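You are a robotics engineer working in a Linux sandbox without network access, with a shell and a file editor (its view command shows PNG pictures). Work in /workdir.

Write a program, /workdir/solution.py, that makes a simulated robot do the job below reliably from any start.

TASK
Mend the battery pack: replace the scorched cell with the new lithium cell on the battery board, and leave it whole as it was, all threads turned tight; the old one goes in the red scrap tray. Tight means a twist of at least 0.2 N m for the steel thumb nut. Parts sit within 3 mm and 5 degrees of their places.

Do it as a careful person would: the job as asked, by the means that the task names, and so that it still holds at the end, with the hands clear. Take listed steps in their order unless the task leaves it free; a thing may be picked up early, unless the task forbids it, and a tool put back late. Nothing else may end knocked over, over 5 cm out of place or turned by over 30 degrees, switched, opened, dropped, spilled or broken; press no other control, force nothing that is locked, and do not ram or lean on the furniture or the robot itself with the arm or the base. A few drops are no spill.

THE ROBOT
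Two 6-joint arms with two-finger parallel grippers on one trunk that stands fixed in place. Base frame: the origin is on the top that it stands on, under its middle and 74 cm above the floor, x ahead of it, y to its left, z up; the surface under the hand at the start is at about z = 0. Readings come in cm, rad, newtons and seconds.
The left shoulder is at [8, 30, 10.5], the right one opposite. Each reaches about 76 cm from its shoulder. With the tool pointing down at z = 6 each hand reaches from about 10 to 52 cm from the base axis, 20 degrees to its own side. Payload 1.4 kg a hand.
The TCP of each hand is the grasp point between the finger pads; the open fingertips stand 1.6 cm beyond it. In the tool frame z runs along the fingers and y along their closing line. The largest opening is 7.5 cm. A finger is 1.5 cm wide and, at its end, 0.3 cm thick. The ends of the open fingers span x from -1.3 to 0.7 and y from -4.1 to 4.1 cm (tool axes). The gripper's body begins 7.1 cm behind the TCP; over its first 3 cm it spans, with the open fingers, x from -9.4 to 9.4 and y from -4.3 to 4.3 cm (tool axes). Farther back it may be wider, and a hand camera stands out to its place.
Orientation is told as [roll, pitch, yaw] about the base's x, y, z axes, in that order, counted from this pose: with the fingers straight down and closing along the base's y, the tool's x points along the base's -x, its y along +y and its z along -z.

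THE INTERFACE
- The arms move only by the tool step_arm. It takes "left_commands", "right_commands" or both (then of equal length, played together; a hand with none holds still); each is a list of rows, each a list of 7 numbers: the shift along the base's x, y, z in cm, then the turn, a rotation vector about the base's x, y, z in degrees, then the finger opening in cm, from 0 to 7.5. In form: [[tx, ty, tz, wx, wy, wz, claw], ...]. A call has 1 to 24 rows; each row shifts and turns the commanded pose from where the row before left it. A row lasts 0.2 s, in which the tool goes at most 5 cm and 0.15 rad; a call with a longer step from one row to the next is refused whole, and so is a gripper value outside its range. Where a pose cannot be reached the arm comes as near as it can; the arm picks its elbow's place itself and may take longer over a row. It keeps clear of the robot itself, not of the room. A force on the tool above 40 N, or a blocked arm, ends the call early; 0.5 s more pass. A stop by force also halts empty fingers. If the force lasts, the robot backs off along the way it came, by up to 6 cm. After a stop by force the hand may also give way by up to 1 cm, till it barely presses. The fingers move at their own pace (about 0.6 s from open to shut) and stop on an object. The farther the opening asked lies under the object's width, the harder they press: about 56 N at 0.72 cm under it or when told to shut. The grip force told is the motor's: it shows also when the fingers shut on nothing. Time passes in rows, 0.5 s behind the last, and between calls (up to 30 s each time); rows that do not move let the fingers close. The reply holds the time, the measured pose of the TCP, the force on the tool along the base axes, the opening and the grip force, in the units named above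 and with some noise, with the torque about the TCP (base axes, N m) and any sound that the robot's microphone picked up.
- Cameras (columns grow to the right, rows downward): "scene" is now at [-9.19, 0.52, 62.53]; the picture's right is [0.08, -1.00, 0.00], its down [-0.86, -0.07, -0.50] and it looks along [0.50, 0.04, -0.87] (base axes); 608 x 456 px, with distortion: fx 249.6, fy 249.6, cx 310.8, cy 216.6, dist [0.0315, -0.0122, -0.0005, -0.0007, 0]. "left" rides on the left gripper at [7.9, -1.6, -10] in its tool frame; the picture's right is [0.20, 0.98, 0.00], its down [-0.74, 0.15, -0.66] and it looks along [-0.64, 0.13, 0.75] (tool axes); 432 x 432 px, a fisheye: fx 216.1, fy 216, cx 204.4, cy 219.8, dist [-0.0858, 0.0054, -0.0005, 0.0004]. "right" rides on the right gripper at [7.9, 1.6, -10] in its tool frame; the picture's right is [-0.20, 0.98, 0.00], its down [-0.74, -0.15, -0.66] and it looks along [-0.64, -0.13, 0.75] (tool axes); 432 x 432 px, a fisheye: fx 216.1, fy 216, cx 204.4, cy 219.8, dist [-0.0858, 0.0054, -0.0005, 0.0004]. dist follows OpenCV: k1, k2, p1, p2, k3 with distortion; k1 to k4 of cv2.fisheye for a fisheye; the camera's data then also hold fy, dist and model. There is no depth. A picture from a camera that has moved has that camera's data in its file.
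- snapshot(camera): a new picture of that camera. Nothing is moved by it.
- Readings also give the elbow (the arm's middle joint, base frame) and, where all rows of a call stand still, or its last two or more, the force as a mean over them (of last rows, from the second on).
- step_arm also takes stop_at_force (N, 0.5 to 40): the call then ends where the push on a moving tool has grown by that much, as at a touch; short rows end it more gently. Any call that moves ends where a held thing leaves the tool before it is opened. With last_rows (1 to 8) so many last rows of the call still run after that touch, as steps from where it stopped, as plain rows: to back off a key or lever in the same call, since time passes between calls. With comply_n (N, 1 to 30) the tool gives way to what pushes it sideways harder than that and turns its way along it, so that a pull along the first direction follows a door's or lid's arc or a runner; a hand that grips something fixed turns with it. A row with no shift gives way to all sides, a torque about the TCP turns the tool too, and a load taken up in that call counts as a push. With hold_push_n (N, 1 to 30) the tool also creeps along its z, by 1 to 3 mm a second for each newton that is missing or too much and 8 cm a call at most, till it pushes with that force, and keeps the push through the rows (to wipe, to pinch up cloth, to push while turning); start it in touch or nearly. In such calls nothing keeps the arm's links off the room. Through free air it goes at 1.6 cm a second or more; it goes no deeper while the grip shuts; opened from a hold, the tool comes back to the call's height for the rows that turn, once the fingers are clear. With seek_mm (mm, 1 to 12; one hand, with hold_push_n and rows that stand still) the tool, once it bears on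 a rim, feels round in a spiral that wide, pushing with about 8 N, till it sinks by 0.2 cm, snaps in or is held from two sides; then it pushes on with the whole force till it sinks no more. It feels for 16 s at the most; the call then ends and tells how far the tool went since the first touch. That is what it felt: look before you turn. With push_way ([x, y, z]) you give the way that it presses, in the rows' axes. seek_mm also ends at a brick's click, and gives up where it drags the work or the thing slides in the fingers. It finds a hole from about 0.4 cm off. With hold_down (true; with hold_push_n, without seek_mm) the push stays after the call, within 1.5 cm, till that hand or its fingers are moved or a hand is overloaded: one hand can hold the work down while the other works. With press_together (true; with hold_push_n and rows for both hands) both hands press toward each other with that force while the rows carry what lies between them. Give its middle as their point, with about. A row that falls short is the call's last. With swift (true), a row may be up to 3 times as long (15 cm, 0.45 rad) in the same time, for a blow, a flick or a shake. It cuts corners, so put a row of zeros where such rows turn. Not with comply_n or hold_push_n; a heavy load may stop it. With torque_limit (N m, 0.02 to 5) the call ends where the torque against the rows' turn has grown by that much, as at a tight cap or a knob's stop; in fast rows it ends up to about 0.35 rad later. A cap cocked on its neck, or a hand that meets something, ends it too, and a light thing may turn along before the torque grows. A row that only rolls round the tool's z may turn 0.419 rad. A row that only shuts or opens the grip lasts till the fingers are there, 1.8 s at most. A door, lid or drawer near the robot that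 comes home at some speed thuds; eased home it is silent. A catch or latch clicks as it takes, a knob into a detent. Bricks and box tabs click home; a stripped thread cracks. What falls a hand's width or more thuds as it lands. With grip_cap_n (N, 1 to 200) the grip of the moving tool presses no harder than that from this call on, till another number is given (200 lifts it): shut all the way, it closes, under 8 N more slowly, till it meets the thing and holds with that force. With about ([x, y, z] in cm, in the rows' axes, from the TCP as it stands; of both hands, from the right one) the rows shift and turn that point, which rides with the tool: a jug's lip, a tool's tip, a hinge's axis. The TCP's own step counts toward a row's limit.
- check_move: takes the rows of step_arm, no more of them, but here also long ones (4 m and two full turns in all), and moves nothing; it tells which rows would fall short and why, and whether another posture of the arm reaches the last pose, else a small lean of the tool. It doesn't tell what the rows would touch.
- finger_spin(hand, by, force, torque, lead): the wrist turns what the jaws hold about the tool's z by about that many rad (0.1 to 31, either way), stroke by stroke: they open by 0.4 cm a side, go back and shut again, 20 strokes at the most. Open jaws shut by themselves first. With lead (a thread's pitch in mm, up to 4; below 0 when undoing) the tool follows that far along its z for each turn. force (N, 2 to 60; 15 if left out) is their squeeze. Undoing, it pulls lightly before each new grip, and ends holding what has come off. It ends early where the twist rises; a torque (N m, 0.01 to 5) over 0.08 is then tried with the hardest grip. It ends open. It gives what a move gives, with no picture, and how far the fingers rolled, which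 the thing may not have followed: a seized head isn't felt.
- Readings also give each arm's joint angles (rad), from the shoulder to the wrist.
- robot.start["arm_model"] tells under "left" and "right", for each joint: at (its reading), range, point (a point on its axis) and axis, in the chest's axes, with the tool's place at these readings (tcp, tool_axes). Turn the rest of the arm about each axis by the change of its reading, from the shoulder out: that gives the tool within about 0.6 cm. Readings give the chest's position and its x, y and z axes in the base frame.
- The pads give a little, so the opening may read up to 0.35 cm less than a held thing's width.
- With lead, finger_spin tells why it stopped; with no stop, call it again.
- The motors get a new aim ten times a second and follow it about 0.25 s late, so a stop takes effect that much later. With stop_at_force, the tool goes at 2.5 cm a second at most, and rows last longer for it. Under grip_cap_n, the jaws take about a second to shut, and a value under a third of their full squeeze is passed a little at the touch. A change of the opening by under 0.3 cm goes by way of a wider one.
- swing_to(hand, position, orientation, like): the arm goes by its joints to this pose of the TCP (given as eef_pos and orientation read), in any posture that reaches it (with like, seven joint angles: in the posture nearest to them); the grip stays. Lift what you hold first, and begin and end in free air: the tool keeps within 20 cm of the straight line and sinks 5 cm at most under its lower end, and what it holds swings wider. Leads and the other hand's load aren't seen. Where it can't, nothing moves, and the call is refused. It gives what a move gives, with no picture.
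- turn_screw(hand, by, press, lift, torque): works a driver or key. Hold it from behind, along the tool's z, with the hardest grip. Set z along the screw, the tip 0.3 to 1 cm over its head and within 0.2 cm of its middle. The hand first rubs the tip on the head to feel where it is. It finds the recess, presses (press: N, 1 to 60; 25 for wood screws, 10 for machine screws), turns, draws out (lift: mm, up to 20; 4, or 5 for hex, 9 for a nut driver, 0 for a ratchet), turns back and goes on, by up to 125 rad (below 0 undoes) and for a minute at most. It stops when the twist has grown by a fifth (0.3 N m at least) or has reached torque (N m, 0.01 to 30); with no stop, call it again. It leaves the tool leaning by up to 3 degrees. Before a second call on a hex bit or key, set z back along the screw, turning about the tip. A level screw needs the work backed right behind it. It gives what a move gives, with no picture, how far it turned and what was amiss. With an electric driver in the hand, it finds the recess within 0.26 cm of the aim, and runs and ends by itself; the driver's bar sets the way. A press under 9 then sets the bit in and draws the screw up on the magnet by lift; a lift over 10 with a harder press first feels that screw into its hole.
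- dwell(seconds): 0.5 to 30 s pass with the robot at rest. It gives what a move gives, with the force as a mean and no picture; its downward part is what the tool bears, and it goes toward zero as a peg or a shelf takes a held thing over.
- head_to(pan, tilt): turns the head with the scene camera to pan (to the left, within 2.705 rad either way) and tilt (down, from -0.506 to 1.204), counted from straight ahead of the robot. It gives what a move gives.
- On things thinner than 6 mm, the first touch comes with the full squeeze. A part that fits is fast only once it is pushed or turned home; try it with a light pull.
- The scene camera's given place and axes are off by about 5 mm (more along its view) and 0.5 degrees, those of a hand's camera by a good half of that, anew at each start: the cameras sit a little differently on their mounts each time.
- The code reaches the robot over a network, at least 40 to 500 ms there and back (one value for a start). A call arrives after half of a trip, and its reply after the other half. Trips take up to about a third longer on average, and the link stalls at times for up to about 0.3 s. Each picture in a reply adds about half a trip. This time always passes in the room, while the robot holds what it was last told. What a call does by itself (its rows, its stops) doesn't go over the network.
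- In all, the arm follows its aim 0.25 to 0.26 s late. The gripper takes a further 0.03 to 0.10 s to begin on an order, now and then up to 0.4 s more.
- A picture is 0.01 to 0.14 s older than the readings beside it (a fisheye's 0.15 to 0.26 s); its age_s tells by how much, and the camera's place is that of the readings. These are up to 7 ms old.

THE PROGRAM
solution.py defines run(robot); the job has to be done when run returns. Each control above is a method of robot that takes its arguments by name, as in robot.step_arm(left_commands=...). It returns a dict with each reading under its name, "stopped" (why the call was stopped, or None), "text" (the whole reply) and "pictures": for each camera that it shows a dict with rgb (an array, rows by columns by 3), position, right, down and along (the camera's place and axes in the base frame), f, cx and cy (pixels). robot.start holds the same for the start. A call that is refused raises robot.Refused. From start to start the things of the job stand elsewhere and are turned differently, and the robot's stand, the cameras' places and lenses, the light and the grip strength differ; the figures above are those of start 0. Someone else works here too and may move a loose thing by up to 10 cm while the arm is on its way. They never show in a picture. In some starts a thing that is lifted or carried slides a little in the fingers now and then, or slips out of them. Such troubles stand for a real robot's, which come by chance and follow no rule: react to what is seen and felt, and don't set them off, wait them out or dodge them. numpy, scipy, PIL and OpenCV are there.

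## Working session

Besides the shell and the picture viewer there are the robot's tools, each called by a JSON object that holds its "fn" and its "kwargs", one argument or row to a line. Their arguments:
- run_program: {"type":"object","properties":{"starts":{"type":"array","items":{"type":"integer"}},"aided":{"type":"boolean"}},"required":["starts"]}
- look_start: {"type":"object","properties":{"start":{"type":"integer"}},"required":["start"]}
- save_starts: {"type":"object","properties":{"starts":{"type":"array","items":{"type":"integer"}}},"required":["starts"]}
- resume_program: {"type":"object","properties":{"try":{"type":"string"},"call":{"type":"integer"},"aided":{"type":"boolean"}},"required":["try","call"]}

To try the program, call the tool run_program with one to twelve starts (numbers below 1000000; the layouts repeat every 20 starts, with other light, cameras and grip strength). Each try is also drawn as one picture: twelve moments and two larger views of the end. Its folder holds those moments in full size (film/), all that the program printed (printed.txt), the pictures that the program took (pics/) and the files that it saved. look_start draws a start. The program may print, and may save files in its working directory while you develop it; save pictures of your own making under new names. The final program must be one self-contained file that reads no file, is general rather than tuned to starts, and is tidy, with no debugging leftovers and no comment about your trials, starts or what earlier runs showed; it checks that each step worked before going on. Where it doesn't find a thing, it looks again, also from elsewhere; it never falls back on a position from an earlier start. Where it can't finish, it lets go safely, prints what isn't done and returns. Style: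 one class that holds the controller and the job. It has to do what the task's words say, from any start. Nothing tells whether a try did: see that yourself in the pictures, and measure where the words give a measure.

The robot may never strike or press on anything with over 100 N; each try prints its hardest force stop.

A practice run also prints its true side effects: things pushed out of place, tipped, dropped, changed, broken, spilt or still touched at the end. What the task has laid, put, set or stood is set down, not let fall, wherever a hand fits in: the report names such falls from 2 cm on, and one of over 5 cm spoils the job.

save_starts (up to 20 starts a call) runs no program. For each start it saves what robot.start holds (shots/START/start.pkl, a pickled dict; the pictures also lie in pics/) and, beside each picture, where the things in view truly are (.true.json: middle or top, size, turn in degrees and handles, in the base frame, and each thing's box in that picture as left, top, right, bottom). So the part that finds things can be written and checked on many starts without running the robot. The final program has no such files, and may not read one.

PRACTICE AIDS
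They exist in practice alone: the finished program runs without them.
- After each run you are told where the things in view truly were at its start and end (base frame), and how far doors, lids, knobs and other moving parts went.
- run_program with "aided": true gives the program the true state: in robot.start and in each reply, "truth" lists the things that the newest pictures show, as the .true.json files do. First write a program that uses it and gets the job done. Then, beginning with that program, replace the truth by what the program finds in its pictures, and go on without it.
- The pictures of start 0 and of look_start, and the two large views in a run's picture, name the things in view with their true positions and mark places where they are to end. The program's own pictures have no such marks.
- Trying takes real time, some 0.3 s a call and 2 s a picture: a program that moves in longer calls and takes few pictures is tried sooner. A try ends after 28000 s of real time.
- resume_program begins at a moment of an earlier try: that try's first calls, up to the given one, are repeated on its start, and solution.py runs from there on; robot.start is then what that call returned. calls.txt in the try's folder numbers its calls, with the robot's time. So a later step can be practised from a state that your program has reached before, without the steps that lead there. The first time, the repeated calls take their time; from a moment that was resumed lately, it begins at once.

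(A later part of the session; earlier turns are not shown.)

```bash
cd /workdir && cat dev/core.py
```

```text
from types import SimpleNamespace as Record

import cv2
import numpy as np
from numpy.linalg import inv, norm
from scipy.spatial.transform import Rotation
from scipy.special import expit

# Lengths are in cm. The board frame has its origin on the desk under the middle of the pack,
# x away from the robot and y along the row of cells. A pose is a 4 x 4 matrix.
MAT_TOP = 1.0
MAT = ((-12, -36, 0), (18, 36, MAT_TOP))
PLATE = ((-4.2, -9.5, 1), (4.2, 9.5, 1.55))
BASE = ((-1.56, -8, 1.6), (1.56, 8, 2.15))
SOCKETS = ((-1.5, -5.1, 2.2), (1.5, 5.1, 3.4))
PLUG = ((-3.35, -6.77, 1.55), (-1.85, -5.23, 2.4))
STAND = ((-2.63, -26.62, 1), (.63, -17.38, 2.6))
RESTS = (((6.5, -16, 1), (11.5, -15, 2)), ((6.5, -25, 1), (11.5, -24, 2)))
POST_Y, POST_RADIUS, POST_TOP, STUD_TOP = 6.8, .5, 8.7, 10.5
SLOT_Y, SLOT_FLOOR = (3.6, 1.2, -1.2, -3.6), 2.2
PACK_SOLIDS = (SOCKETS, PLUG, ((-.9, -4.5, 3), (.9, 4.5, POST_TOP)),
               *[((-.5, y - .5, 2.4), (.5, y + .5, POST_TOP)) for y in (POST_Y, -POST_Y)])
CELL_RADIUS, CELL_LENGTH = .9, 6.5
NUT_RADIUS, NUT_HEIGHT = 1.3, 1.4
BAR_HALF = np.array([1.3, 8.2, .5])

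# Outline of one finger in the tool frame, with y counted from its pad.
FINGER_TIP = 1.65
FINGER_OUTER = ((.58, .385, 1.29), (.66, .755, -1.18), (.71, 1.627, -3.41))
FINGER_INNER = ((-1.2, .1, 1.29), (-2.13, .1, .09), (-3.09, .1, -1.41), (-4.41, .1, -3.41))
TOOL_DOWN = np.diag([-1., 1., -1.])
JOINTS = [0, 1, 3, 4, 5, 6]
PLAY = np.array([.008, .015, .014, .010, .010, .011])    # joint lag from friction, rad
LEVER = np.array([33., 30., 33., 19., 17., 8.])          # tool travel for a joint's rad

# Colour classes that lie on the inner side of an edge.
ANY, BLUE, NOT_BLUE, ORANGE, YELLOW, DARK, RED, GREEN, WRAP = range(9)


def pose(R=None, p=(0, 0, 0)):
    T = np.eye(4)
    if R is not None:
        T[:3, :3] = R[:3, :3]
    T[:3, 3] = p
    return T


def shift(x=0., y=0., z=0.):
    return pose(p=(x, y, z))


def turn(v):
    return cv2.Rodrigues(np.array(v, float))[0]


def rotvec(R):
    return Rotation.from_matrix(R[:3, :3]).as_rotvec()


def apply(T, points):
    return np.asarray(points, float) @ T[:3, :3].T + T[:3, 3]


def unit(v):
    return v / (norm(v, axis=-1, keepdims=True) + 1e-12)


def gap(A, B):
    """The shift and the turn that lead from pose B to pose A."""
    return np.r_[A[:3, 3] - B[:3, 3], rotvec(A[:3, :3] @ B[:3, :3].T)]


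def moved(T, step):
    return pose(turn(step[3:]) @ T[:3, :3], T[:3, 3] + step[:3])


def nudge(x, pivot=(0, 0, 0)):
    """A small shift x[:3] and a turn x[3:6] about the pivot."""
    R = turn(x[3:6])
    return pose(R, np.add(x[:3], pivot) - R @ pivot)


def tool_pose(p, yaw=0., lean=0.):
    """Fingers down at p, turned by yaw and leant about their closing line."""
    return pose(turn([0, 0, yaw]) @ turn([0, -lean, 0]) @ TOOL_DOWN, p)


def camera_pose(pic):
    u, _, vt = np.linalg.svd(np.array([pic['right'], pic['down'], pic['along']]).T)
    return pose(u @ vt, pic['position'])


def project(pic, points):
    x, y, z = np.moveaxis(points, -1, 0)
    k = pic['dist']
    if pic['model'] == 'fisheye':
        r = np.hypot(x, y) + 1e-12
        angle = np.minimum(np.arctan2(r, z), 1.8)
        scale = angle * np.polyval([*k[3::-1], 1], angle ** 2) / r
        u, v = x * scale, y * scale
    else:
        a, b = x / np.maximum(z, 1e-3), y / np.maximum(z, 1e-3)
        r2 = np.minimum(a * a + b * b, 3)
        scale = 1 + r2 * (k[0] + r2 * (k[1] + r2 * k[4]))
        u = a * scale + 2 * k[2] * a * b + k[3] * (r2 + 2 * a * a)
        v = b * scale + 2 * k[3] * a * b + k[2] * (r2 + 2 * b * b)
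    return np.stack([pic['f'] * u + pic['cx'], pic['fy'] * v + pic['cy']], -1)


def sample(image, pixels):
    flat = np.clip(pixels, -9, 9999).reshape(-1, 2).astype(np.float32)
    grid = np.pad(flat, ((0, 256 - len(flat) % 256), (0, 0))).reshape(-1, 256, 2)
    values = cv2.remap(image, grid, None, cv2.INTER_LINEAR).reshape(-1, *image.shape[2:])
    return values[:len(flat)].reshape(pixels.shape[:-1] + image.shape[2:])


# An outline is an array with one row for each point: place, tangent, outward way, colour class.
def line(a, b, outward, colour, step):
    a, b = np.asarray(a, float), np.asarray(b, float)
    n = max(1, int(norm(b - a) / step))
    points = a + (np.arange(n)[:, None] + .5) / n * (b - a)
    return np.hstack([points, np.tile([*unit(b - a), *outward, colour], (n, 1))])


def arc(radius, z, colour, n, middle=0., span=2 * np.pi, y=0.):
    angle = middle + span * ((np.arange(n) + .5) / n - .5)
    c, s, zero = np.cos(angle), np.sin(angle), np.zeros(n)
    return np.stack([radius * c, y + radius * s, zero + z, -s, c, zero, c, s, zero, zero + colour], 1)


def box_outline(box, eye, colour, step):
    """The silhouette of a box from eye or, with no eye, the rim of its top."""
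    low, high = np.array(box, float)
    rows = []
    for i, j, k in ((0, 1, 2), (1, 0, 2), (2, 0, 1)):
        for sj, sk in ((-1, -1), (-1, 1), (1, -1), (1, 1)):
            outward = np.zeros(3)
            outward[j], outward[k] = sj, sk
            a = np.where(outward > 0, high, low)
            b = a.copy()
            a[i], b[i] = low[i] + .15, high[i] - .15
            if eye is None:
                wanted, outward[2] = i != 2 and sk > 0, 0
            else:
                wanted = (sj * (eye[j] - a[j]) > 0) != (sk * (eye[k] - a[k]) > 0)
            if wanted and b[i] > a[i]:
                rows.append(line(a, b, outward, colour, step))
    return np.vstack(rows)


def carried(T, outline):
    return np.hstack([apply(T, outline[:, :3]), outline[:, 3:6] @ T[:3, :3].T, outline[:, 6:9] @ T[:3, :3].T,
                      outline[:, 9:]])


def hidden(points, eye, box, margin=.12):
    """Which points lie behind the box as seen from eye."""
    way = eye - points + 1e-9
    a, b = (np.array(box[0]) - margin - points) / way, (np.array(box[1]) + margin - points) / way
    near, far = np.minimum(a, b).max(-1), np.maximum(a, b).min(-1)
    return (near < far) & (near > 0) & (near < 1)


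class Trouble(Exception):
    """A step that did not work out."""


class Core:
    def __init__(self, robot):
        self.robot = robot
        self.board = None
        self.hands = [self.make_hand(name) for name in ('left', 'right')]
        self.pack = np.eye(4)
        self.things = []
        self.take(robot.start)

    # ---------------------------------------------------------------- pictures

    def make_view(self, pic, T):
        """Colour maps of a picture, balanced on the mat. T leads from the board to the camera."""
        rgb = pic['rgb'].astype(np.float32)
        log = np.log(cv2.GaussianBlur(rgb, (0, 0), .8) + 6)
        free = np.zeros(rgb.shape[:2], np.float32)
        free[3:-3, 3:-3] = 1
        if pic['model'] == 'fisheye':
            rows, columns = np.indices(free.shape)
            free *= np.hypot(columns - pic['cx'], rows - pic['cy']) < .97 * pic['f']
        grid = project(pic, apply(T, [(x, y, MAT_TOP) for x in range(-10, 17, 2) for y in range(-34, 35, 2)]))
        tones = sample(log, grid)[sample(free, grid) > .9]
        if len(tones) < 10:
            tones = log[free > 0]
        tones = tones[tones[:, 1] >= np.percentile(tones[:, 1], 30)]
        blueness = tones[:, 2] - tones[:, 0]
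        mat = np.median(tones[blueness >= np.median(blueness)], 0)
        r, g, b = np.moveaxis(log - mat, 2, 0)
        blue = expit((.17 - np.hypot(b - r, 1.5 * (b - g))) / .03) * expit((g + .75) / .1)
        red = expit((r - g - .8) / .1) * expit((b - g + .3) / .08)
        green = expit((g - r - .2) / .06) * expit((g - b - .15) / .05)
        maps = {BLUE: blue, NOT_BLUE: 1 - blue, RED: red, GREEN: green, WRAP: np.maximum(red, green),
                ORANGE: expit((r - b - .85) / .08) * expit((r - g - .48) / .05),
                YELLOW: expit((g - b - .55) / .08) * expit((.45 - r + g) / .05),
                DARK: expit((-g - .4) / .1)}
        balanced = cv2.GaussianBlur(rgb, (0, 0), .6) * (100 / np.exp(mat))
        return Record(pic=pic, T=T, rgb=balanced, maps=maps, free=free, lens=free, log=log - mat)

    def find_edges(self, view, outline, reach, free):
        """For each point of an outline (camera frame) the nearest fitting edge, within reach pixels."""
        points = outline[:, :3]
        at = project(view.pic, points)
        along = unit(project(view.pic, points + .02 * outline[:, 3:6]) - at)
        outward = project(view.pic, points + .02 * outline[:, 6:9]) - at
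        across = along[:, ::-1] * [1, -1]
        across *= np.sign((outward * across).sum(1))[:, None]
        steps = np.arange(-reach - 2, reach + 2.1, .5)
        scan = at[:, None] + steps[:, None] * across[:, None]
        colour = sum(sample(view.rgb, scan + d * along[:, None]) for d in (-1, 0, 1)) / 3
        slope = norm(colour[:, 5:-3] - colour[:, 3:-5], axis=2)
        fitting = np.ones_like(slope)
        for kind in set(outline[:, 9].astype(int)) - {ANY}:
            member = sample(view.maps[kind], scan[outline[:, 9] == kind])
            fitting[outline[:, 9] == kind] = member[:, :-8] - member[:, 8:]
        peak = np.zeros(slope.shape, bool)
        peak[:, 1:-1] = (slope[:, 1:-1] >= slope[:, :-2]) & (slope[:, 1:-1] > slope[:, 2:])
        score = fitting * np.sqrt(slope) / (1 + (steps[4:-4] / reach) ** 2 / 2)
        score *= peak & (fitting > .3) & (slope > 3)
        i, j = np.arange(len(points)), np.clip(score.argmax(1), 1, score.shape[1] - 2)
        a, b, c = slope[i, j - 1], slope[i, j], slope[i, j + 1]
        offset = steps[4:-4][j] + np.clip(.25 * (a - c) / (a - 2 * b + c - 1e-6), -.25, .25)
        seen = sample(free, at) > .9
        return at + offset[:, None] * across, across, seen & (score.max(1) > 0), seen

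    def align(self, view, place, outlines, spread, reaches, free=None):
        """Fits unknowns x, each within about its spread, so that outlines lie on the picture's edges.

        place(x) gives a pose (body to camera) for each body, outlines one function of the eye for each."""
        spread = np.array(spread, float)
        loose, x = np.flatnonzero(spread), np.zeros(len(spread))

        def miss(x):
            points = np.vstack([apply(T, part[:, :3]) for T, part in zip(place(x), parts)])
            return ((project(view.pic, points[found]) - hit[found]) * across[found]).sum(1)

        for reach in reaches:
            parts = [outline(inv(T)[:3, 3]) for T, outline in zip(place(x), outlines)]
            rows = np.vstack([carried(T, part) for T, part in zip(place(x), parts)])
            hit, across, found, seen = self.find_edges(view, rows, reach, view.free if free is None else free)
            for scale in (reach / 2, reach / 3, reach / 5, reach / 5):
                e = miss(x)
                J = np.stack([(miss(x + 1e-4 * np.eye(len(x))[k]) - e) / 1e-4 for k in loose], 1)
                weight = 1 / (1 + (e / scale) ** 2) / (2 * scale) ** 2
                H = J.T @ (J * weight[:, None]) + np.diag(spread[loose] ** -2)
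                x[loose] -= np.linalg.solve(H, J.T @ (weight * e) + x[loose] / spread[loose] ** 2)
        e, doubt, good = miss(x), np.zeros(len(x)), found.copy()
        doubt[loose], good[found] = np.sqrt(np.diag(inv(H))), abs(e) < .8
        cuts = np.cumsum([len(part) for part in parts])[:-1]
        return Record(T=place(x)[0], poses=place(x), x=x, doubt=doubt, good=good.sum(),
                      share=good.sum() / max(1, seen.sum()),
                      each=[(g.sum(), s.sum()) for g, s in zip(np.split(good, cuts), np.split(seen, cuts))],
                      e=e, hit=hit[found], allrows=rows[seen])

    def unhidden(self, T, rows, eye, but=None):
        """The points of an outline at pose T that no known thing hides."""
        points, eye = apply(T, rows[:, :3]), apply(T, eye)
        solids = [(self.pack, box) for box in PACK_SOLIDS]
        solids += [(thing.T, thing.box) for thing in self.things if thing.T is not None and thing is not but]
        keep = np.ones(len(rows), bool)
        for frame, box in solids:
            keep &= ~hidden(apply(inv(frame), points), apply(inv(frame), eye), box)
        return rows[keep]

    def board_outline(self, eye):
        rows = [box_outline(MAT, None, BLUE, 1.)] + [box_outline(box, eye, NOT_BLUE, .5) for box in (STAND, *RESTS)]
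        return self.unhidden(np.eye(4), np.vstack(rows), eye)

    def pack_outline(self, eye):
        base = box_outline(BASE, eye, ORANGE, .35)
        base = base[(abs(base[:, 1]) > 5.3) | (base[:, 2] < BASE[0][2] + .01)]
        rows = np.vstack([box_outline(PLATE, None, NOT_BLUE, .4), base, box_outline(PLUG, eye, YELLOW, .3)])
        return self.unhidden(self.pack, rows, eye)

    def locate(self, view, guess, spread, reaches, pivot):
        """Fits the camera's pose over the board and the pack's place on it."""
        def place(x):
            T = guess @ nudge(x, pivot)
            return T, T @ self.pack @ nudge([x[6], x[7], 0, 0, 0, x[8]])
        return self.align(view, place, (self.board_outline, self.pack_outline), [*spread, .25, .25, .025], reaches)

    def finger_outline(self, width):
        rows = []
        for side in (-1, 1):
            for corners, outward, step in ((FINGER_OUTER, side, .2), (FINGER_INNER, -side, .25)):
                corners = (np.array(corners) + [0, width / 2, 0]) * [1, side, 1]
                rows += [line(a, b, (0, outward, 0), ANY, step) for a, b in zip(corners, corners[1:])]
            a, b = np.array([(.58, width / 2 + y, FINGER_TIP) for y in (.14, .22)]) * [1, side, 1]
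            rows.append(line(a, b, (0, 0, 1), ANY, .02))
        return np.vstack(rows)

    def mask_gripper(self, view, hand):
        """Takes the hand's own fingers and body out of the picture's free area."""
        mask = np.zeros(view.free.shape, np.uint8)
        finger = np.array([(.6, 0, FINGER_TIP), (.6, .33, FINGER_TIP), (-1, 0, FINGER_TIP), (-1, .33, FINGER_TIP),
                           *FINGER_OUTER, *FINGER_INNER, (.8, 0, -6.5), (.8, 2.7, -5), (.8, 2.7, -7), (-6, 0, -7)])
        parts = [(part + [0, hand.width / 2, 0]) * [1, side, 1]
                 for part in (finger[[0, 1, 2, 3, 4, 5, 7, 8, 9]], finger[[5, 6, 8, 9, 10, 11, 12, 13, 14]])
                 for side in (-1, 1)]
        parts += [np.array([(x, y + dy, z) for x in (-5, 1) for dy in (0, 2.5) for z in (-5.3, -14)])
                  for y in (-5, -2.5, 0, 2.5)]
        for part in parts:
            pixels = project(view.pic, apply(hand.mount, part))
            cv2.fillConvexPoly(mask, cv2.convexHull(np.round(pixels).astype(np.int32)), 1)
        view.free = view.lens * (1 - cv2.dilate(mask, np.ones((7, 7), np.uint8)))

    def board_score(self, view, poses):
        """How well the mat's blue agrees with each of these board-to-camera poses."""
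        rim = np.vstack([box_outline(MAT, None, 1, 1.5), box_outline(PLATE, None, -1, .8),
                         box_outline(STAND, None, -1, .8)])
        points = np.vstack([rim[:, :3] - .9 * rim[:, 6:9], rim[:, :3] + .9 * rim[:, 6:9]])
        blue = cv2.GaussianBlur(view.maps[BLUE], (0, 0), 1.5)
        pixels = project(view.pic, np.einsum('nij,kj->nki', poses[:, :3, :3], points) + poses[:, None, :3, 3])
        inner, outer = np.split(sample(blue, pixels), 2, axis=1)
        seen = np.minimum(*np.split(sample(view.free, pixels), 2, axis=1))
        return ((inner - outer) * seen * rim[:, 9]).sum(1)

    def find_board(self, pic):
        """The board's pose in the base frame from a picture of the scene camera, or None."""
        eye = inv(camera_pose(pic))
        view = self.make_view(pic, eye @ shift(30, 0))
        best = np.array([32., 0., 0.])
        for span, step in (((16, 24, .3), (1.5, 1.5, .1)), ((1.5, 1.5, .08), (.5, .5, .02))):
            grid = np.stack(np.meshgrid(*[np.arange(-a, a + 1e-6, b) for a, b in zip(span, step)]), -1)
            grid = best + grid.reshape(-1, 3)
            poses = np.array([eye @ pose(turn([0, 0, yaw]), (x, y, 0)) for x, y, yaw in grid])
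            pick = self.board_score(view, poses).argmax()
            best = grid[pick]
        view = self.make_view(pic, poses[pick])
        fit = self.locate(view, view.T, [2, 2, 1, .015, .015, .1], (5, 3, 2, 1.5), (0, 0, 0))
        self.debug('board', view, fit)
        if fit.good < 90 or fit.share < .35:
            return None
        found = inv(eye) @ fit.T
        return pose(turn([0, 0, rotvec(found)[2]]), [*found[:2, 3], 0])

    def look(self, hand, touching=False):
        """Takes a picture with the hand's camera and learns from it where the hand truly is."""
        pic = self.robot.snapshot(camera=hand.name)['pictures'][hand.name]
        view = self.make_view(pic, hand.mount @ inv(self.where(hand)))
        self.mask_gripper(view, hand)
        self.carry(hand)
        tcp = self.where(hand)[:3, 3]
        fit = None
        if hand.sights:
            fit = self.locate(view, view.T, [1] * 3 + [.04] * 3, (7, 4, 2, 1.5), tcp)
        if fit is None or fit.share < .6:
            steps = np.radians(np.arange(-8, 8.1, 1.6))
            poses = np.array([view.T @ shift(*tcp) @ pose(turn([a, b, c])) @ shift(*-tcp)
                              for a in steps for b in steps for c in steps])
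            best = poses[self.board_score(view, poses).argmax()]
            fit = self.locate(view, best, [1.5] * 3 + [.06] * 3, (12, 8, 5, 3, 2, 1.5), tcp)
        view.located = fit.good >= 80 and fit.share >= .5 and fit.doubt[:3].max() < .25
        self.debug('look', view, fit, hand)
        if view.located:
            view.T = fit.T
            if fit.each[1][0] > 50:
                self.pack = inv(fit.T) @ fit.poses[1]
            if not touching:
                self.learn(hand, inv(fit.T) @ hand.mount)
        view.tool = inv(view.T) @ hand.mount
        return view

    def debug(self, *a):
        pass

    def carry(self, hand):
        if hand.load is not None:
            hand.load.T = self.where(hand) @ hand.grip

    def calibrate(self, hand):
        """Finds how the camera sits on the hand from the open fingers in its picture."""
        view = self.look(hand)
        fit = self.align(view, lambda x: [hand.mount @ nudge(x, inv(hand.mount)[:3, 3])],
                         [lambda eye: self.finger_outline(hand.width)], [.4] * 3 + [.005] * 3,
                         (12, 7, 4, 2, 1.5), view.lens)
        self.debug('fingers', view, fit, hand)
        if not view.located or fit.share < .7:
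            return False
        hand.mount, hand.sights = fit.T, []
        self.learn(hand, inv(view.T) @ hand.mount)
        return True

    # ---------------------------------------------------------------- the arms

    def make_hand(self, name):
        start = self.robot.start
        model = start['arm_model'][name]
        chest = pose(np.array(start['chest axes']).T, start['chest position'])
        hand = Record(name=name, zero=np.array(model['at'])[JOINTS], limits=np.array(model['range'])[JOINTS],
                      points=apply(chest, model['point'])[JOINTS],
                      axes=unit(np.array(model['axis'])[JOINTS] @ chest[:3, :3].T),
                      tool=chest @ pose(turn(rotvec(np.array(model['tool_axes']).T)), model['tcp']),
                      errors=np.zeros(9), sights=[], slack=np.zeros(6), load=None, grip=None,
                      claw=7.5)
        hand.q = hand.home = hand.zero.copy()
        hand.mount = inv(camera_pose(start['pictures'][name])) @ self.read_pose(start, name)
        return hand

    def read_pose(self, reply, name):
        R = Rotation.from_euler('xyz', reply[name + '_orientation']).as_matrix()
        return pose(R @ TOOL_DOWN, reply[name + '_eef_pos'])

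    def chain(self, hand, q):
        """The tool's pose in the base frame at these joint angles, and its Jacobian."""
        T, axes, points = np.eye(4), [], []
        for axis, point, angle in zip(hand.axes, hand.points, q - hand.zero):
            axes.append(T[:3, :3] @ axis)
            points.append(apply(T, point))
            R = turn(axis * angle)
            T = T @ pose(R, point - R @ point)
        T = T @ hand.tool
        return T, np.hstack([np.cross(axes, T[:3, 3] - points), axes]).T

    def model(self, hand, q, exact=True):
        """The tool's true pose in the board frame at these joint readings, and its Jacobian."""
        T, J = self.chain(hand, q + hand.errors[:6])
        to_board = inv(self.board)
        T = shift(*hand.errors[6:]) @ to_board @ T
        if exact and hand.sights:
            age = np.arange(len(hand.sights))[::-1]
            far = (((hand.sight_q - q) * [1, 1, 1, 1, 1, .4]) ** 2).sum(1)
            weight = 1 / (far + .004 * (1 + np.minimum(age, 8))) ** 2
            T = moved(T, weight @ hand.rests / (weight.sum() + 1 / .2 ** 2))
        return T, np.kron(np.eye(2), to_board[:3, :3]) @ J

    def where(self, hand):
        return self.model(hand, hand.q)[0]

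    def learn(self, hand, true):
        """Fits the joints' offsets and the arm's place to all sights; the rest belongs to the last one."""
        hand.sights.append((hand.q.copy(), true))
        weight = 1 / np.array([.15] * 3 + [.008] * 3)
        prior = 1 / np.array([.035] * 6 + [1., 1., .3])
        for _ in range(2):
            A, b = [np.diag(prior)], [-prior * hand.errors]
            for q, seen in hand.sights:
                T, J = self.model(hand, q, exact=False)
                A.append(np.hstack([J, np.eye(6)[:, :3]]) * weight[:, None])
                b.append(gap(seen, T) * weight)
            hand.errors = hand.errors + np.linalg.lstsq(np.vstack(A), np.concatenate(b), rcond=None)[0]
        hand.sight_q = np.array([q for q, _ in hand.sights])
        hand.rests = np.array([gap(seen, self.model(hand, q, exact=False)[0]) for q, seen in hand.sights])
        self.carry(hand)

    def solve(self, hand, goal, q=None, wrist=False):
        """Joint readings that bring the tool to the goal's place, and as near to its turn as they can."""
        low, high = hand.limits[:, 0] + .03, hand.limits[:, 1] - .03
        q = np.clip(hand.q if q is None else q, low, high)
        weight = np.array([1., 1., not wrist, 2., 2., 2.])
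        for _ in range(40):
            T, J = self.model(hand, q)
            A, e = J * weight[:, None], gap(goal, T) * weight
            loose = np.array([True, not wrist, not wrist, True, True, True])
            for _ in range(3):
                step = np.zeros(6)
                step[loose] = np.linalg.solve(A[:, loose].T @ A[:, loose] + .02 * np.eye(loose.sum()),
                                              A[:, loose].T @ e)
                stuck = ((q >= high) & (step > 0)) | ((q <= low) & (step < 0))
                if not stuck.any():
                    break
                loose &= ~stuck
            q = np.clip(q + step * min(1, .4 / (abs(step).max() + 1e-9)), low, high)
            if abs(step).max() < 1e-4:
                break
        return q

    def take(self, reply):
        """Keeps the readings of a reply."""
        for hand in self.hands:
            if hand.name + '_eef_pos' in reply:
                read = self.read_pose(reply, hand.name)
                q = np.array(reply[hand.name + '_joint angles'])[JOINTS]
                T, J = self.chain(hand, q)
                hand.q = q + np.linalg.lstsq(J, gap(read, T), rcond=1e-4)[0]
                hand.width = reply[hand.name + '_gripper_width']
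                hand.squeeze = reply[hand.name + '_grip_force']
                hand.force = np.array(reply[hand.name + '_contact_force'])
                hand.moment = np.array(reply[hand.name + '_moment'])
        return reply

    def play(self, hand, aims, claw=None, still=0, **options):
        """Sends the motors through these joint aims, one row each."""
        if claw is not None:
            hand.claw = claw
        aims = [hand.q + hand.slack] + [np.clip(q, hand.limits[:, 0] + .008, hand.limits[:, 1] - .008) for q in aims]
        poses = [self.chain(hand, q)[0] for q in aims]
        rows = []
        for a, b in zip(poses, poses[1:]):
            step = gap(b, a)
            n = int(max(norm(step[:3]) / 4.5, norm(step[3:]) / .148)) + 1
            rows += [[*(step[:3] / n).tolist(), *np.degrees(step[3:] / n).tolist(), hand.claw]] * n
        rows += [[0.] * 6 + [hand.claw]] * still
        for first in range(0, len(rows), 24):
            reply = self.take(self.robot.step_arm(**{hand.name + '_commands': rows[first:first + 24]}, **options))
            if reply['stopped'] or 'out of reach' in reply['text']:
                hand.slack = np.zeros(6)
                return False
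        hand.slack = aims[-1] - hand.q
        return True

    def follow(self, hand, path, claw=None, still=2, **options):
        """Follows a path of joint angles, with each aim ahead by the lag that friction will cause."""
        aims, slack, before, run = [], np.clip(hand.slack, -PLAY, PLAY), hand.q, np.zeros(6)
        for q in path:
            way = np.sign(q - before) * (abs(q - before) * LEVER > .04)
            run = np.where(way * run < 0, 0, run) + abs(way) * (q - before)
            slack, before = np.where(way == 0, slack, way * PLAY), np.where(way == 0, before, q)
            aims.append(q + slack)
        done = self.play(hand, aims, claw, still, **options)
        if done:
            hand.slack = np.where(abs(run) > PLAY, slack, np.clip(hand.slack, -PLAY, PLAY))
        return done

    def path(self, hand, goal, pace=3., start=None):
        """Joint angles along the straight line to the goal, pace cm apart."""
        start = hand.q if start is None else start
        end = self.solve(hand, goal, start)
        a, b = self.model(hand, start)[0], self.model(hand, end)[0]
        step = gap(b, a)
        n = int(max(norm(step[:3]) / pace, norm(step[3:]) / .12, abs(end - start).max() / .15)) + 1
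        path = []
        for s in np.arange(1, n) / n:
            q = start + s * (end - start)
            path.append(self.solve(hand, pose(self.model(hand, q)[0], a[:3, 3] + s * step[:3]), q))
        return path + [end]

    def move(self, hand, *goals, pace=3., claw=None, still=2, **options):
        """Moves along straight lines through the goals."""
        path = []
        for goal in goals:
            path += self.path(hand, goal, pace, path[-1] if path else None)
        return self.follow(hand, path, claw, still, **options)

    def inch(self, hand, want):
        """Turns the joints by these small angles, taking up their play."""
        before, way = hand.q, np.sign(want)
        self.play(hand, [hand.q + np.where(way == 0, hand.slack, want + way * np.maximum(.65 * PLAY, way * hand.slack))],
                  still=1)
        went = hand.q - before
        hand.slack = np.where(abs(went) > .003, np.sign(went) * .75 * PLAY, np.clip(hand.slack, -1.3 * PLAY, 1.3 * PLAY))

    def trim(self, hand, point, goal, within=.045, tries=8):
        """Brings a point of the tool to the goal with shoulder and wrist alone; returns what is left."""
        for n in range(tries + 1):
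            T, J = self.model(hand, hand.q)
            arm = T[:3, :3] @ point
            J = J[:3] + np.cross(J[3:].T, arm).T
            off = goal - T[:3, 3] - arm
            want = np.zeros(6)
            want[[1, 3, 4]] = np.linalg.solve(J[:, [1, 3, 4]], off)
            if abs(off[2]) < 3 * within:
                want[1], want[[3, 4]] = 0, np.linalg.solve(J[:2, [3, 4]], off[:2])
            want *= abs(want) * LEVER > within
            self.debug('trim', hand, off, want)
            if n == tries or not want.any():
                return off
            self.inch(hand, want)
```

```bash
cd /workdir && cat dev/dev.py dev/dbg.py dev/off.py show.sh mont.py zoom.py; ls runs
```

```text
import sys; sys.path.insert(0,'/workdir/dev')
from dbg import *
def wrap(M,Base):
    class D(Base):
        quiet=False
        def __init__(s,robot):
            s.k=0; s.views=[]
            super().__init__(Spy(robot))
        def debug(s,k,*a):
            if k=='trim':
                hand,off,want=a
                if not s.quiet: print('     trim',off,'want',np.round(1000*want),'slack',np.round(1000*hand.slack))
                return
            view,fit=a[:2]
            s.k+=1
            if k=='look':
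                hand=a[2]
                print(' look',s.k,hand.name,fit.good,round(fit.share,2),'doubt',fit.doubt[:3].max().round(3),'off',fit.x[:3],np.degrees(fit.x[3:6]),'pack',(M.inv(fit.T)@fit.poses[1])[:2,3],np.degrees(M.rotvec(M.inv(fit.T)@fit.poses[1])[2]).round(1),'TCP',fmt(M,M.inv(fit.T)@hand.mount),'w',hand.width)
                s.views.append(dict(k=s.k,pic=view.pic,T=fit.T,pack=M.inv(fit.T)@fit.poses[1],hand=hand.name,mount=hand.mount,width=hand.width,q=hand.q,truth=s.robot.truth,n=s.robot.n,grip=hand.grip,load=getattr(hand.load,'name',None)))
            else: print(' ',k,s.k,fit.good,round(fit.share,2),fit.x[:3],np.degrees(fit.x[3:]),'doubt',fit.doubt[:3],np.degrees(fit.doubt[3:]))
            cv2.imwrite('d%03d_%s.jpg'%(s.k,k.replace(' ','_')),draw(M,view,[fit],2),[cv2.IMWRITE_JPEG_QUALITY,90])
        def tr(s,*names):
            for t in s.robot.truth or []:
                if any(n in t['name'] for n in names): print('      truth',t['name'],np.array(t['centre'])-s.H,t['yaw'],t['tilt'])
        def save(s):
            pickle.dump(s.views,open('views.pkl','wb')); print('real time',round(time.time()-s.robot.t0))
        def dump(s,name):
            d={k:v for k,v in s.__dict__.items() if k not in('robot','views')}
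            pickle.dump(d,open('state_%s.pkl'%name,'wb')); print('STATE',name,'at call',s.robot.n)
        @classmethod
        def load(cls,robot,path):
            s=cls.__new__(cls); s.__dict__.update(pickle.load(open(path,'rb'))); s.robot=Spy(robot); s.views=[]; s.take(robot.start); return s
    return D
import pickle,time,os,numpy as np,cv2
np.set_printoptions(suppress=True,linewidth=220,precision=2)
def draw(M,view,fits,scale=3,crop=None):
    im = view.pic['rgb'][:, :, ::-1]
    im = (255 * (im / 255.) ** .7).astype(np.uint8)
    im = cv2.resize(im, None, fx=scale, fy=scale, interpolation=cv2.INTER_CUBIC)
    for f in fits:
        for u in M.project(view.pic, f.allrows[:, :3]):
            cv2.circle(im, tuple(np.round((u + .5) * scale - .5).astype(int).tolist()), 1, (0, 255, 255), -1)
        for u, e in zip(f.hit, f.e):
            cv2.circle(im, tuple(np.round((u + .5) * scale - .5).astype(int).tolist()), 1, (0, 255, 0) if abs(e) < .8 else (0, 0, 255), -1)
    if view.pic['model'] == 'fisheye': im = im[::-1, ::-1]
    if crop: im = im[crop[1] * scale:crop[3] * scale, crop[0] * scale:crop[2] * scale]
    return np.ascontiguousarray(im)
class Spy:
    """logs every call"""
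    def __init__(s,robot):
        s.r=robot; s.start=robot.start; s.Refused=robot.Refused; s.n=0; s.last=robot.start; s.truth=robot.start.get('truth'); s.t0=time.time()
    def __getattr__(s,name):
        def f(**k):
            r=getattr(s.r,name)(**k); s.n+=1
            if r.get('truth'): s.truth=r['truth']
            if 'clock' in r: s.last=r
            known=('clock','left_','right_','chest','head pan','taken')
            extra=[l for l in r['text'].split('\n') if not l.startswith(known) and 'joints allow' not in l]
            opts={a:b for a,b in k.items() if 'commands' not in a}
            if name not in('step_arm','snapshot') or opts and name!='snapshot' or extra or r['stopped']:
                h=k.get('hand') or ('left' if 'left_commands' in k else 'right')
                print('   #%d %s %s | %s | %s | w %s g %s F %s M %s t %s'%(s.n,name,opts,r['stopped'],' / '.join(extra),r.get(h+'_gripper_width'),r.get(h+'_grip_force'),r.get(h+'_contact_force'),r.get(h+'_moment'),r.get('clock')))
            return r
        return f
def fmt(M,T):
    R=T[:3,:3]@M.TOOL_DOWN
    return '%s tilt %s yaw %.1f'%(T[:3,3],np.degrees(R[:2,2]),np.degrees(np.arctan2(R[1,0],R[0,0])))
def fmto(T):
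    R=T[:3,:3]
    return '%s tilt %s yaw %.1f'%(T[:3,3],np.degrees(R[:2,2]),np.degrees(np.arctan2(R[1,0],R[0,0])))
import sys,pickle; sys.path.insert(0,'/workdir/dev')
import core as M
from core import *
np.set_printoptions(suppress=True,linewidth=200,precision=2)
def offline(n=0,cls=Core):
    st=pickle.load(open('/workdir/shots/%d/start.pkl'%n,'rb'))
    return cls(Record(start=st))
#!/bin/bash
d=$(ls -d /workdir/runs/* | tail -1); [ -n "$1" ] && d=$(ls -d /workdir/runs/$1*); echo $d; cut -c1-${W:-260} $d/printed.txt
import sys,glob,cv2,numpy as np
def mont(files,out,cols=4,scale=1.0,rot=True,crop=None):
    ims=[]
    for f in files:
        im=cv2.imread(f)
        if crop: im=im[crop[1]:crop[3],crop[0]:crop[2]]
        if 'scene' in f: im=cv2.resize(im,(432,432) if not crop else im.shape[1::-1])
        elif rot: im=im[::-1,::-1]
        im=cv2.resize(im,None,fx=scale,fy=scale,interpolation=cv2.INTER_CUBIC).copy()
        cv2.putText(im,f.split('/')[-1][:-4],(3,14),0,0.5,(0,255,255),1)
        ims.append(im)
    while len(ims)%cols: ims.append(np.zeros_like(ims[0]))
    cv2.imwrite(out,np.vstack([np.hstack(ims[i:i+cols]) for i in range(0,len(ims),cols)]))
if __name__=='__main__':
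    mont(sys.argv[4:],sys.argv[1],int(sys.argv[2]),float(sys.argv[3]))
import sys,cv2,numpy as np
# zoom.py out scale file x0 y0 x1 y1 ...   (coordinates in the upright picture)
out=sys.argv[1]; sc=float(sys.argv[2]); a=sys.argv[3:]
ims=[]
for i in range(0,len(a),5):
    im=cv2.imread(a[i])
    if 'scene' not in a[i] and 'film' not in a[i]: im=im[::-1,::-1]
    x0,y0,x1,y1=map(int,a[i+1:i+5])
    c=im[y0:y1,x0:x1]
    c=(255*(c/255.)**0.7).astype(np.uint8)
    ims.append(cv2.resize(c,None,fx=sc,fy=sc,interpolation=cv2.INTER_CUBIC))
H=max(i.shape[0] for i in ims)
cv2.imwrite(out,np.hstack([np.pad(i,((0,H-i.shape[0]),(0,4),(0,0))) for i in ims]))
002_start0
003_start0
004_start9
005_start0
006_start0
007_start0
008_start0
009_start0
010_start0
011_start0
012_start0
013_start0
014_start0
014_start1
014_start2
```

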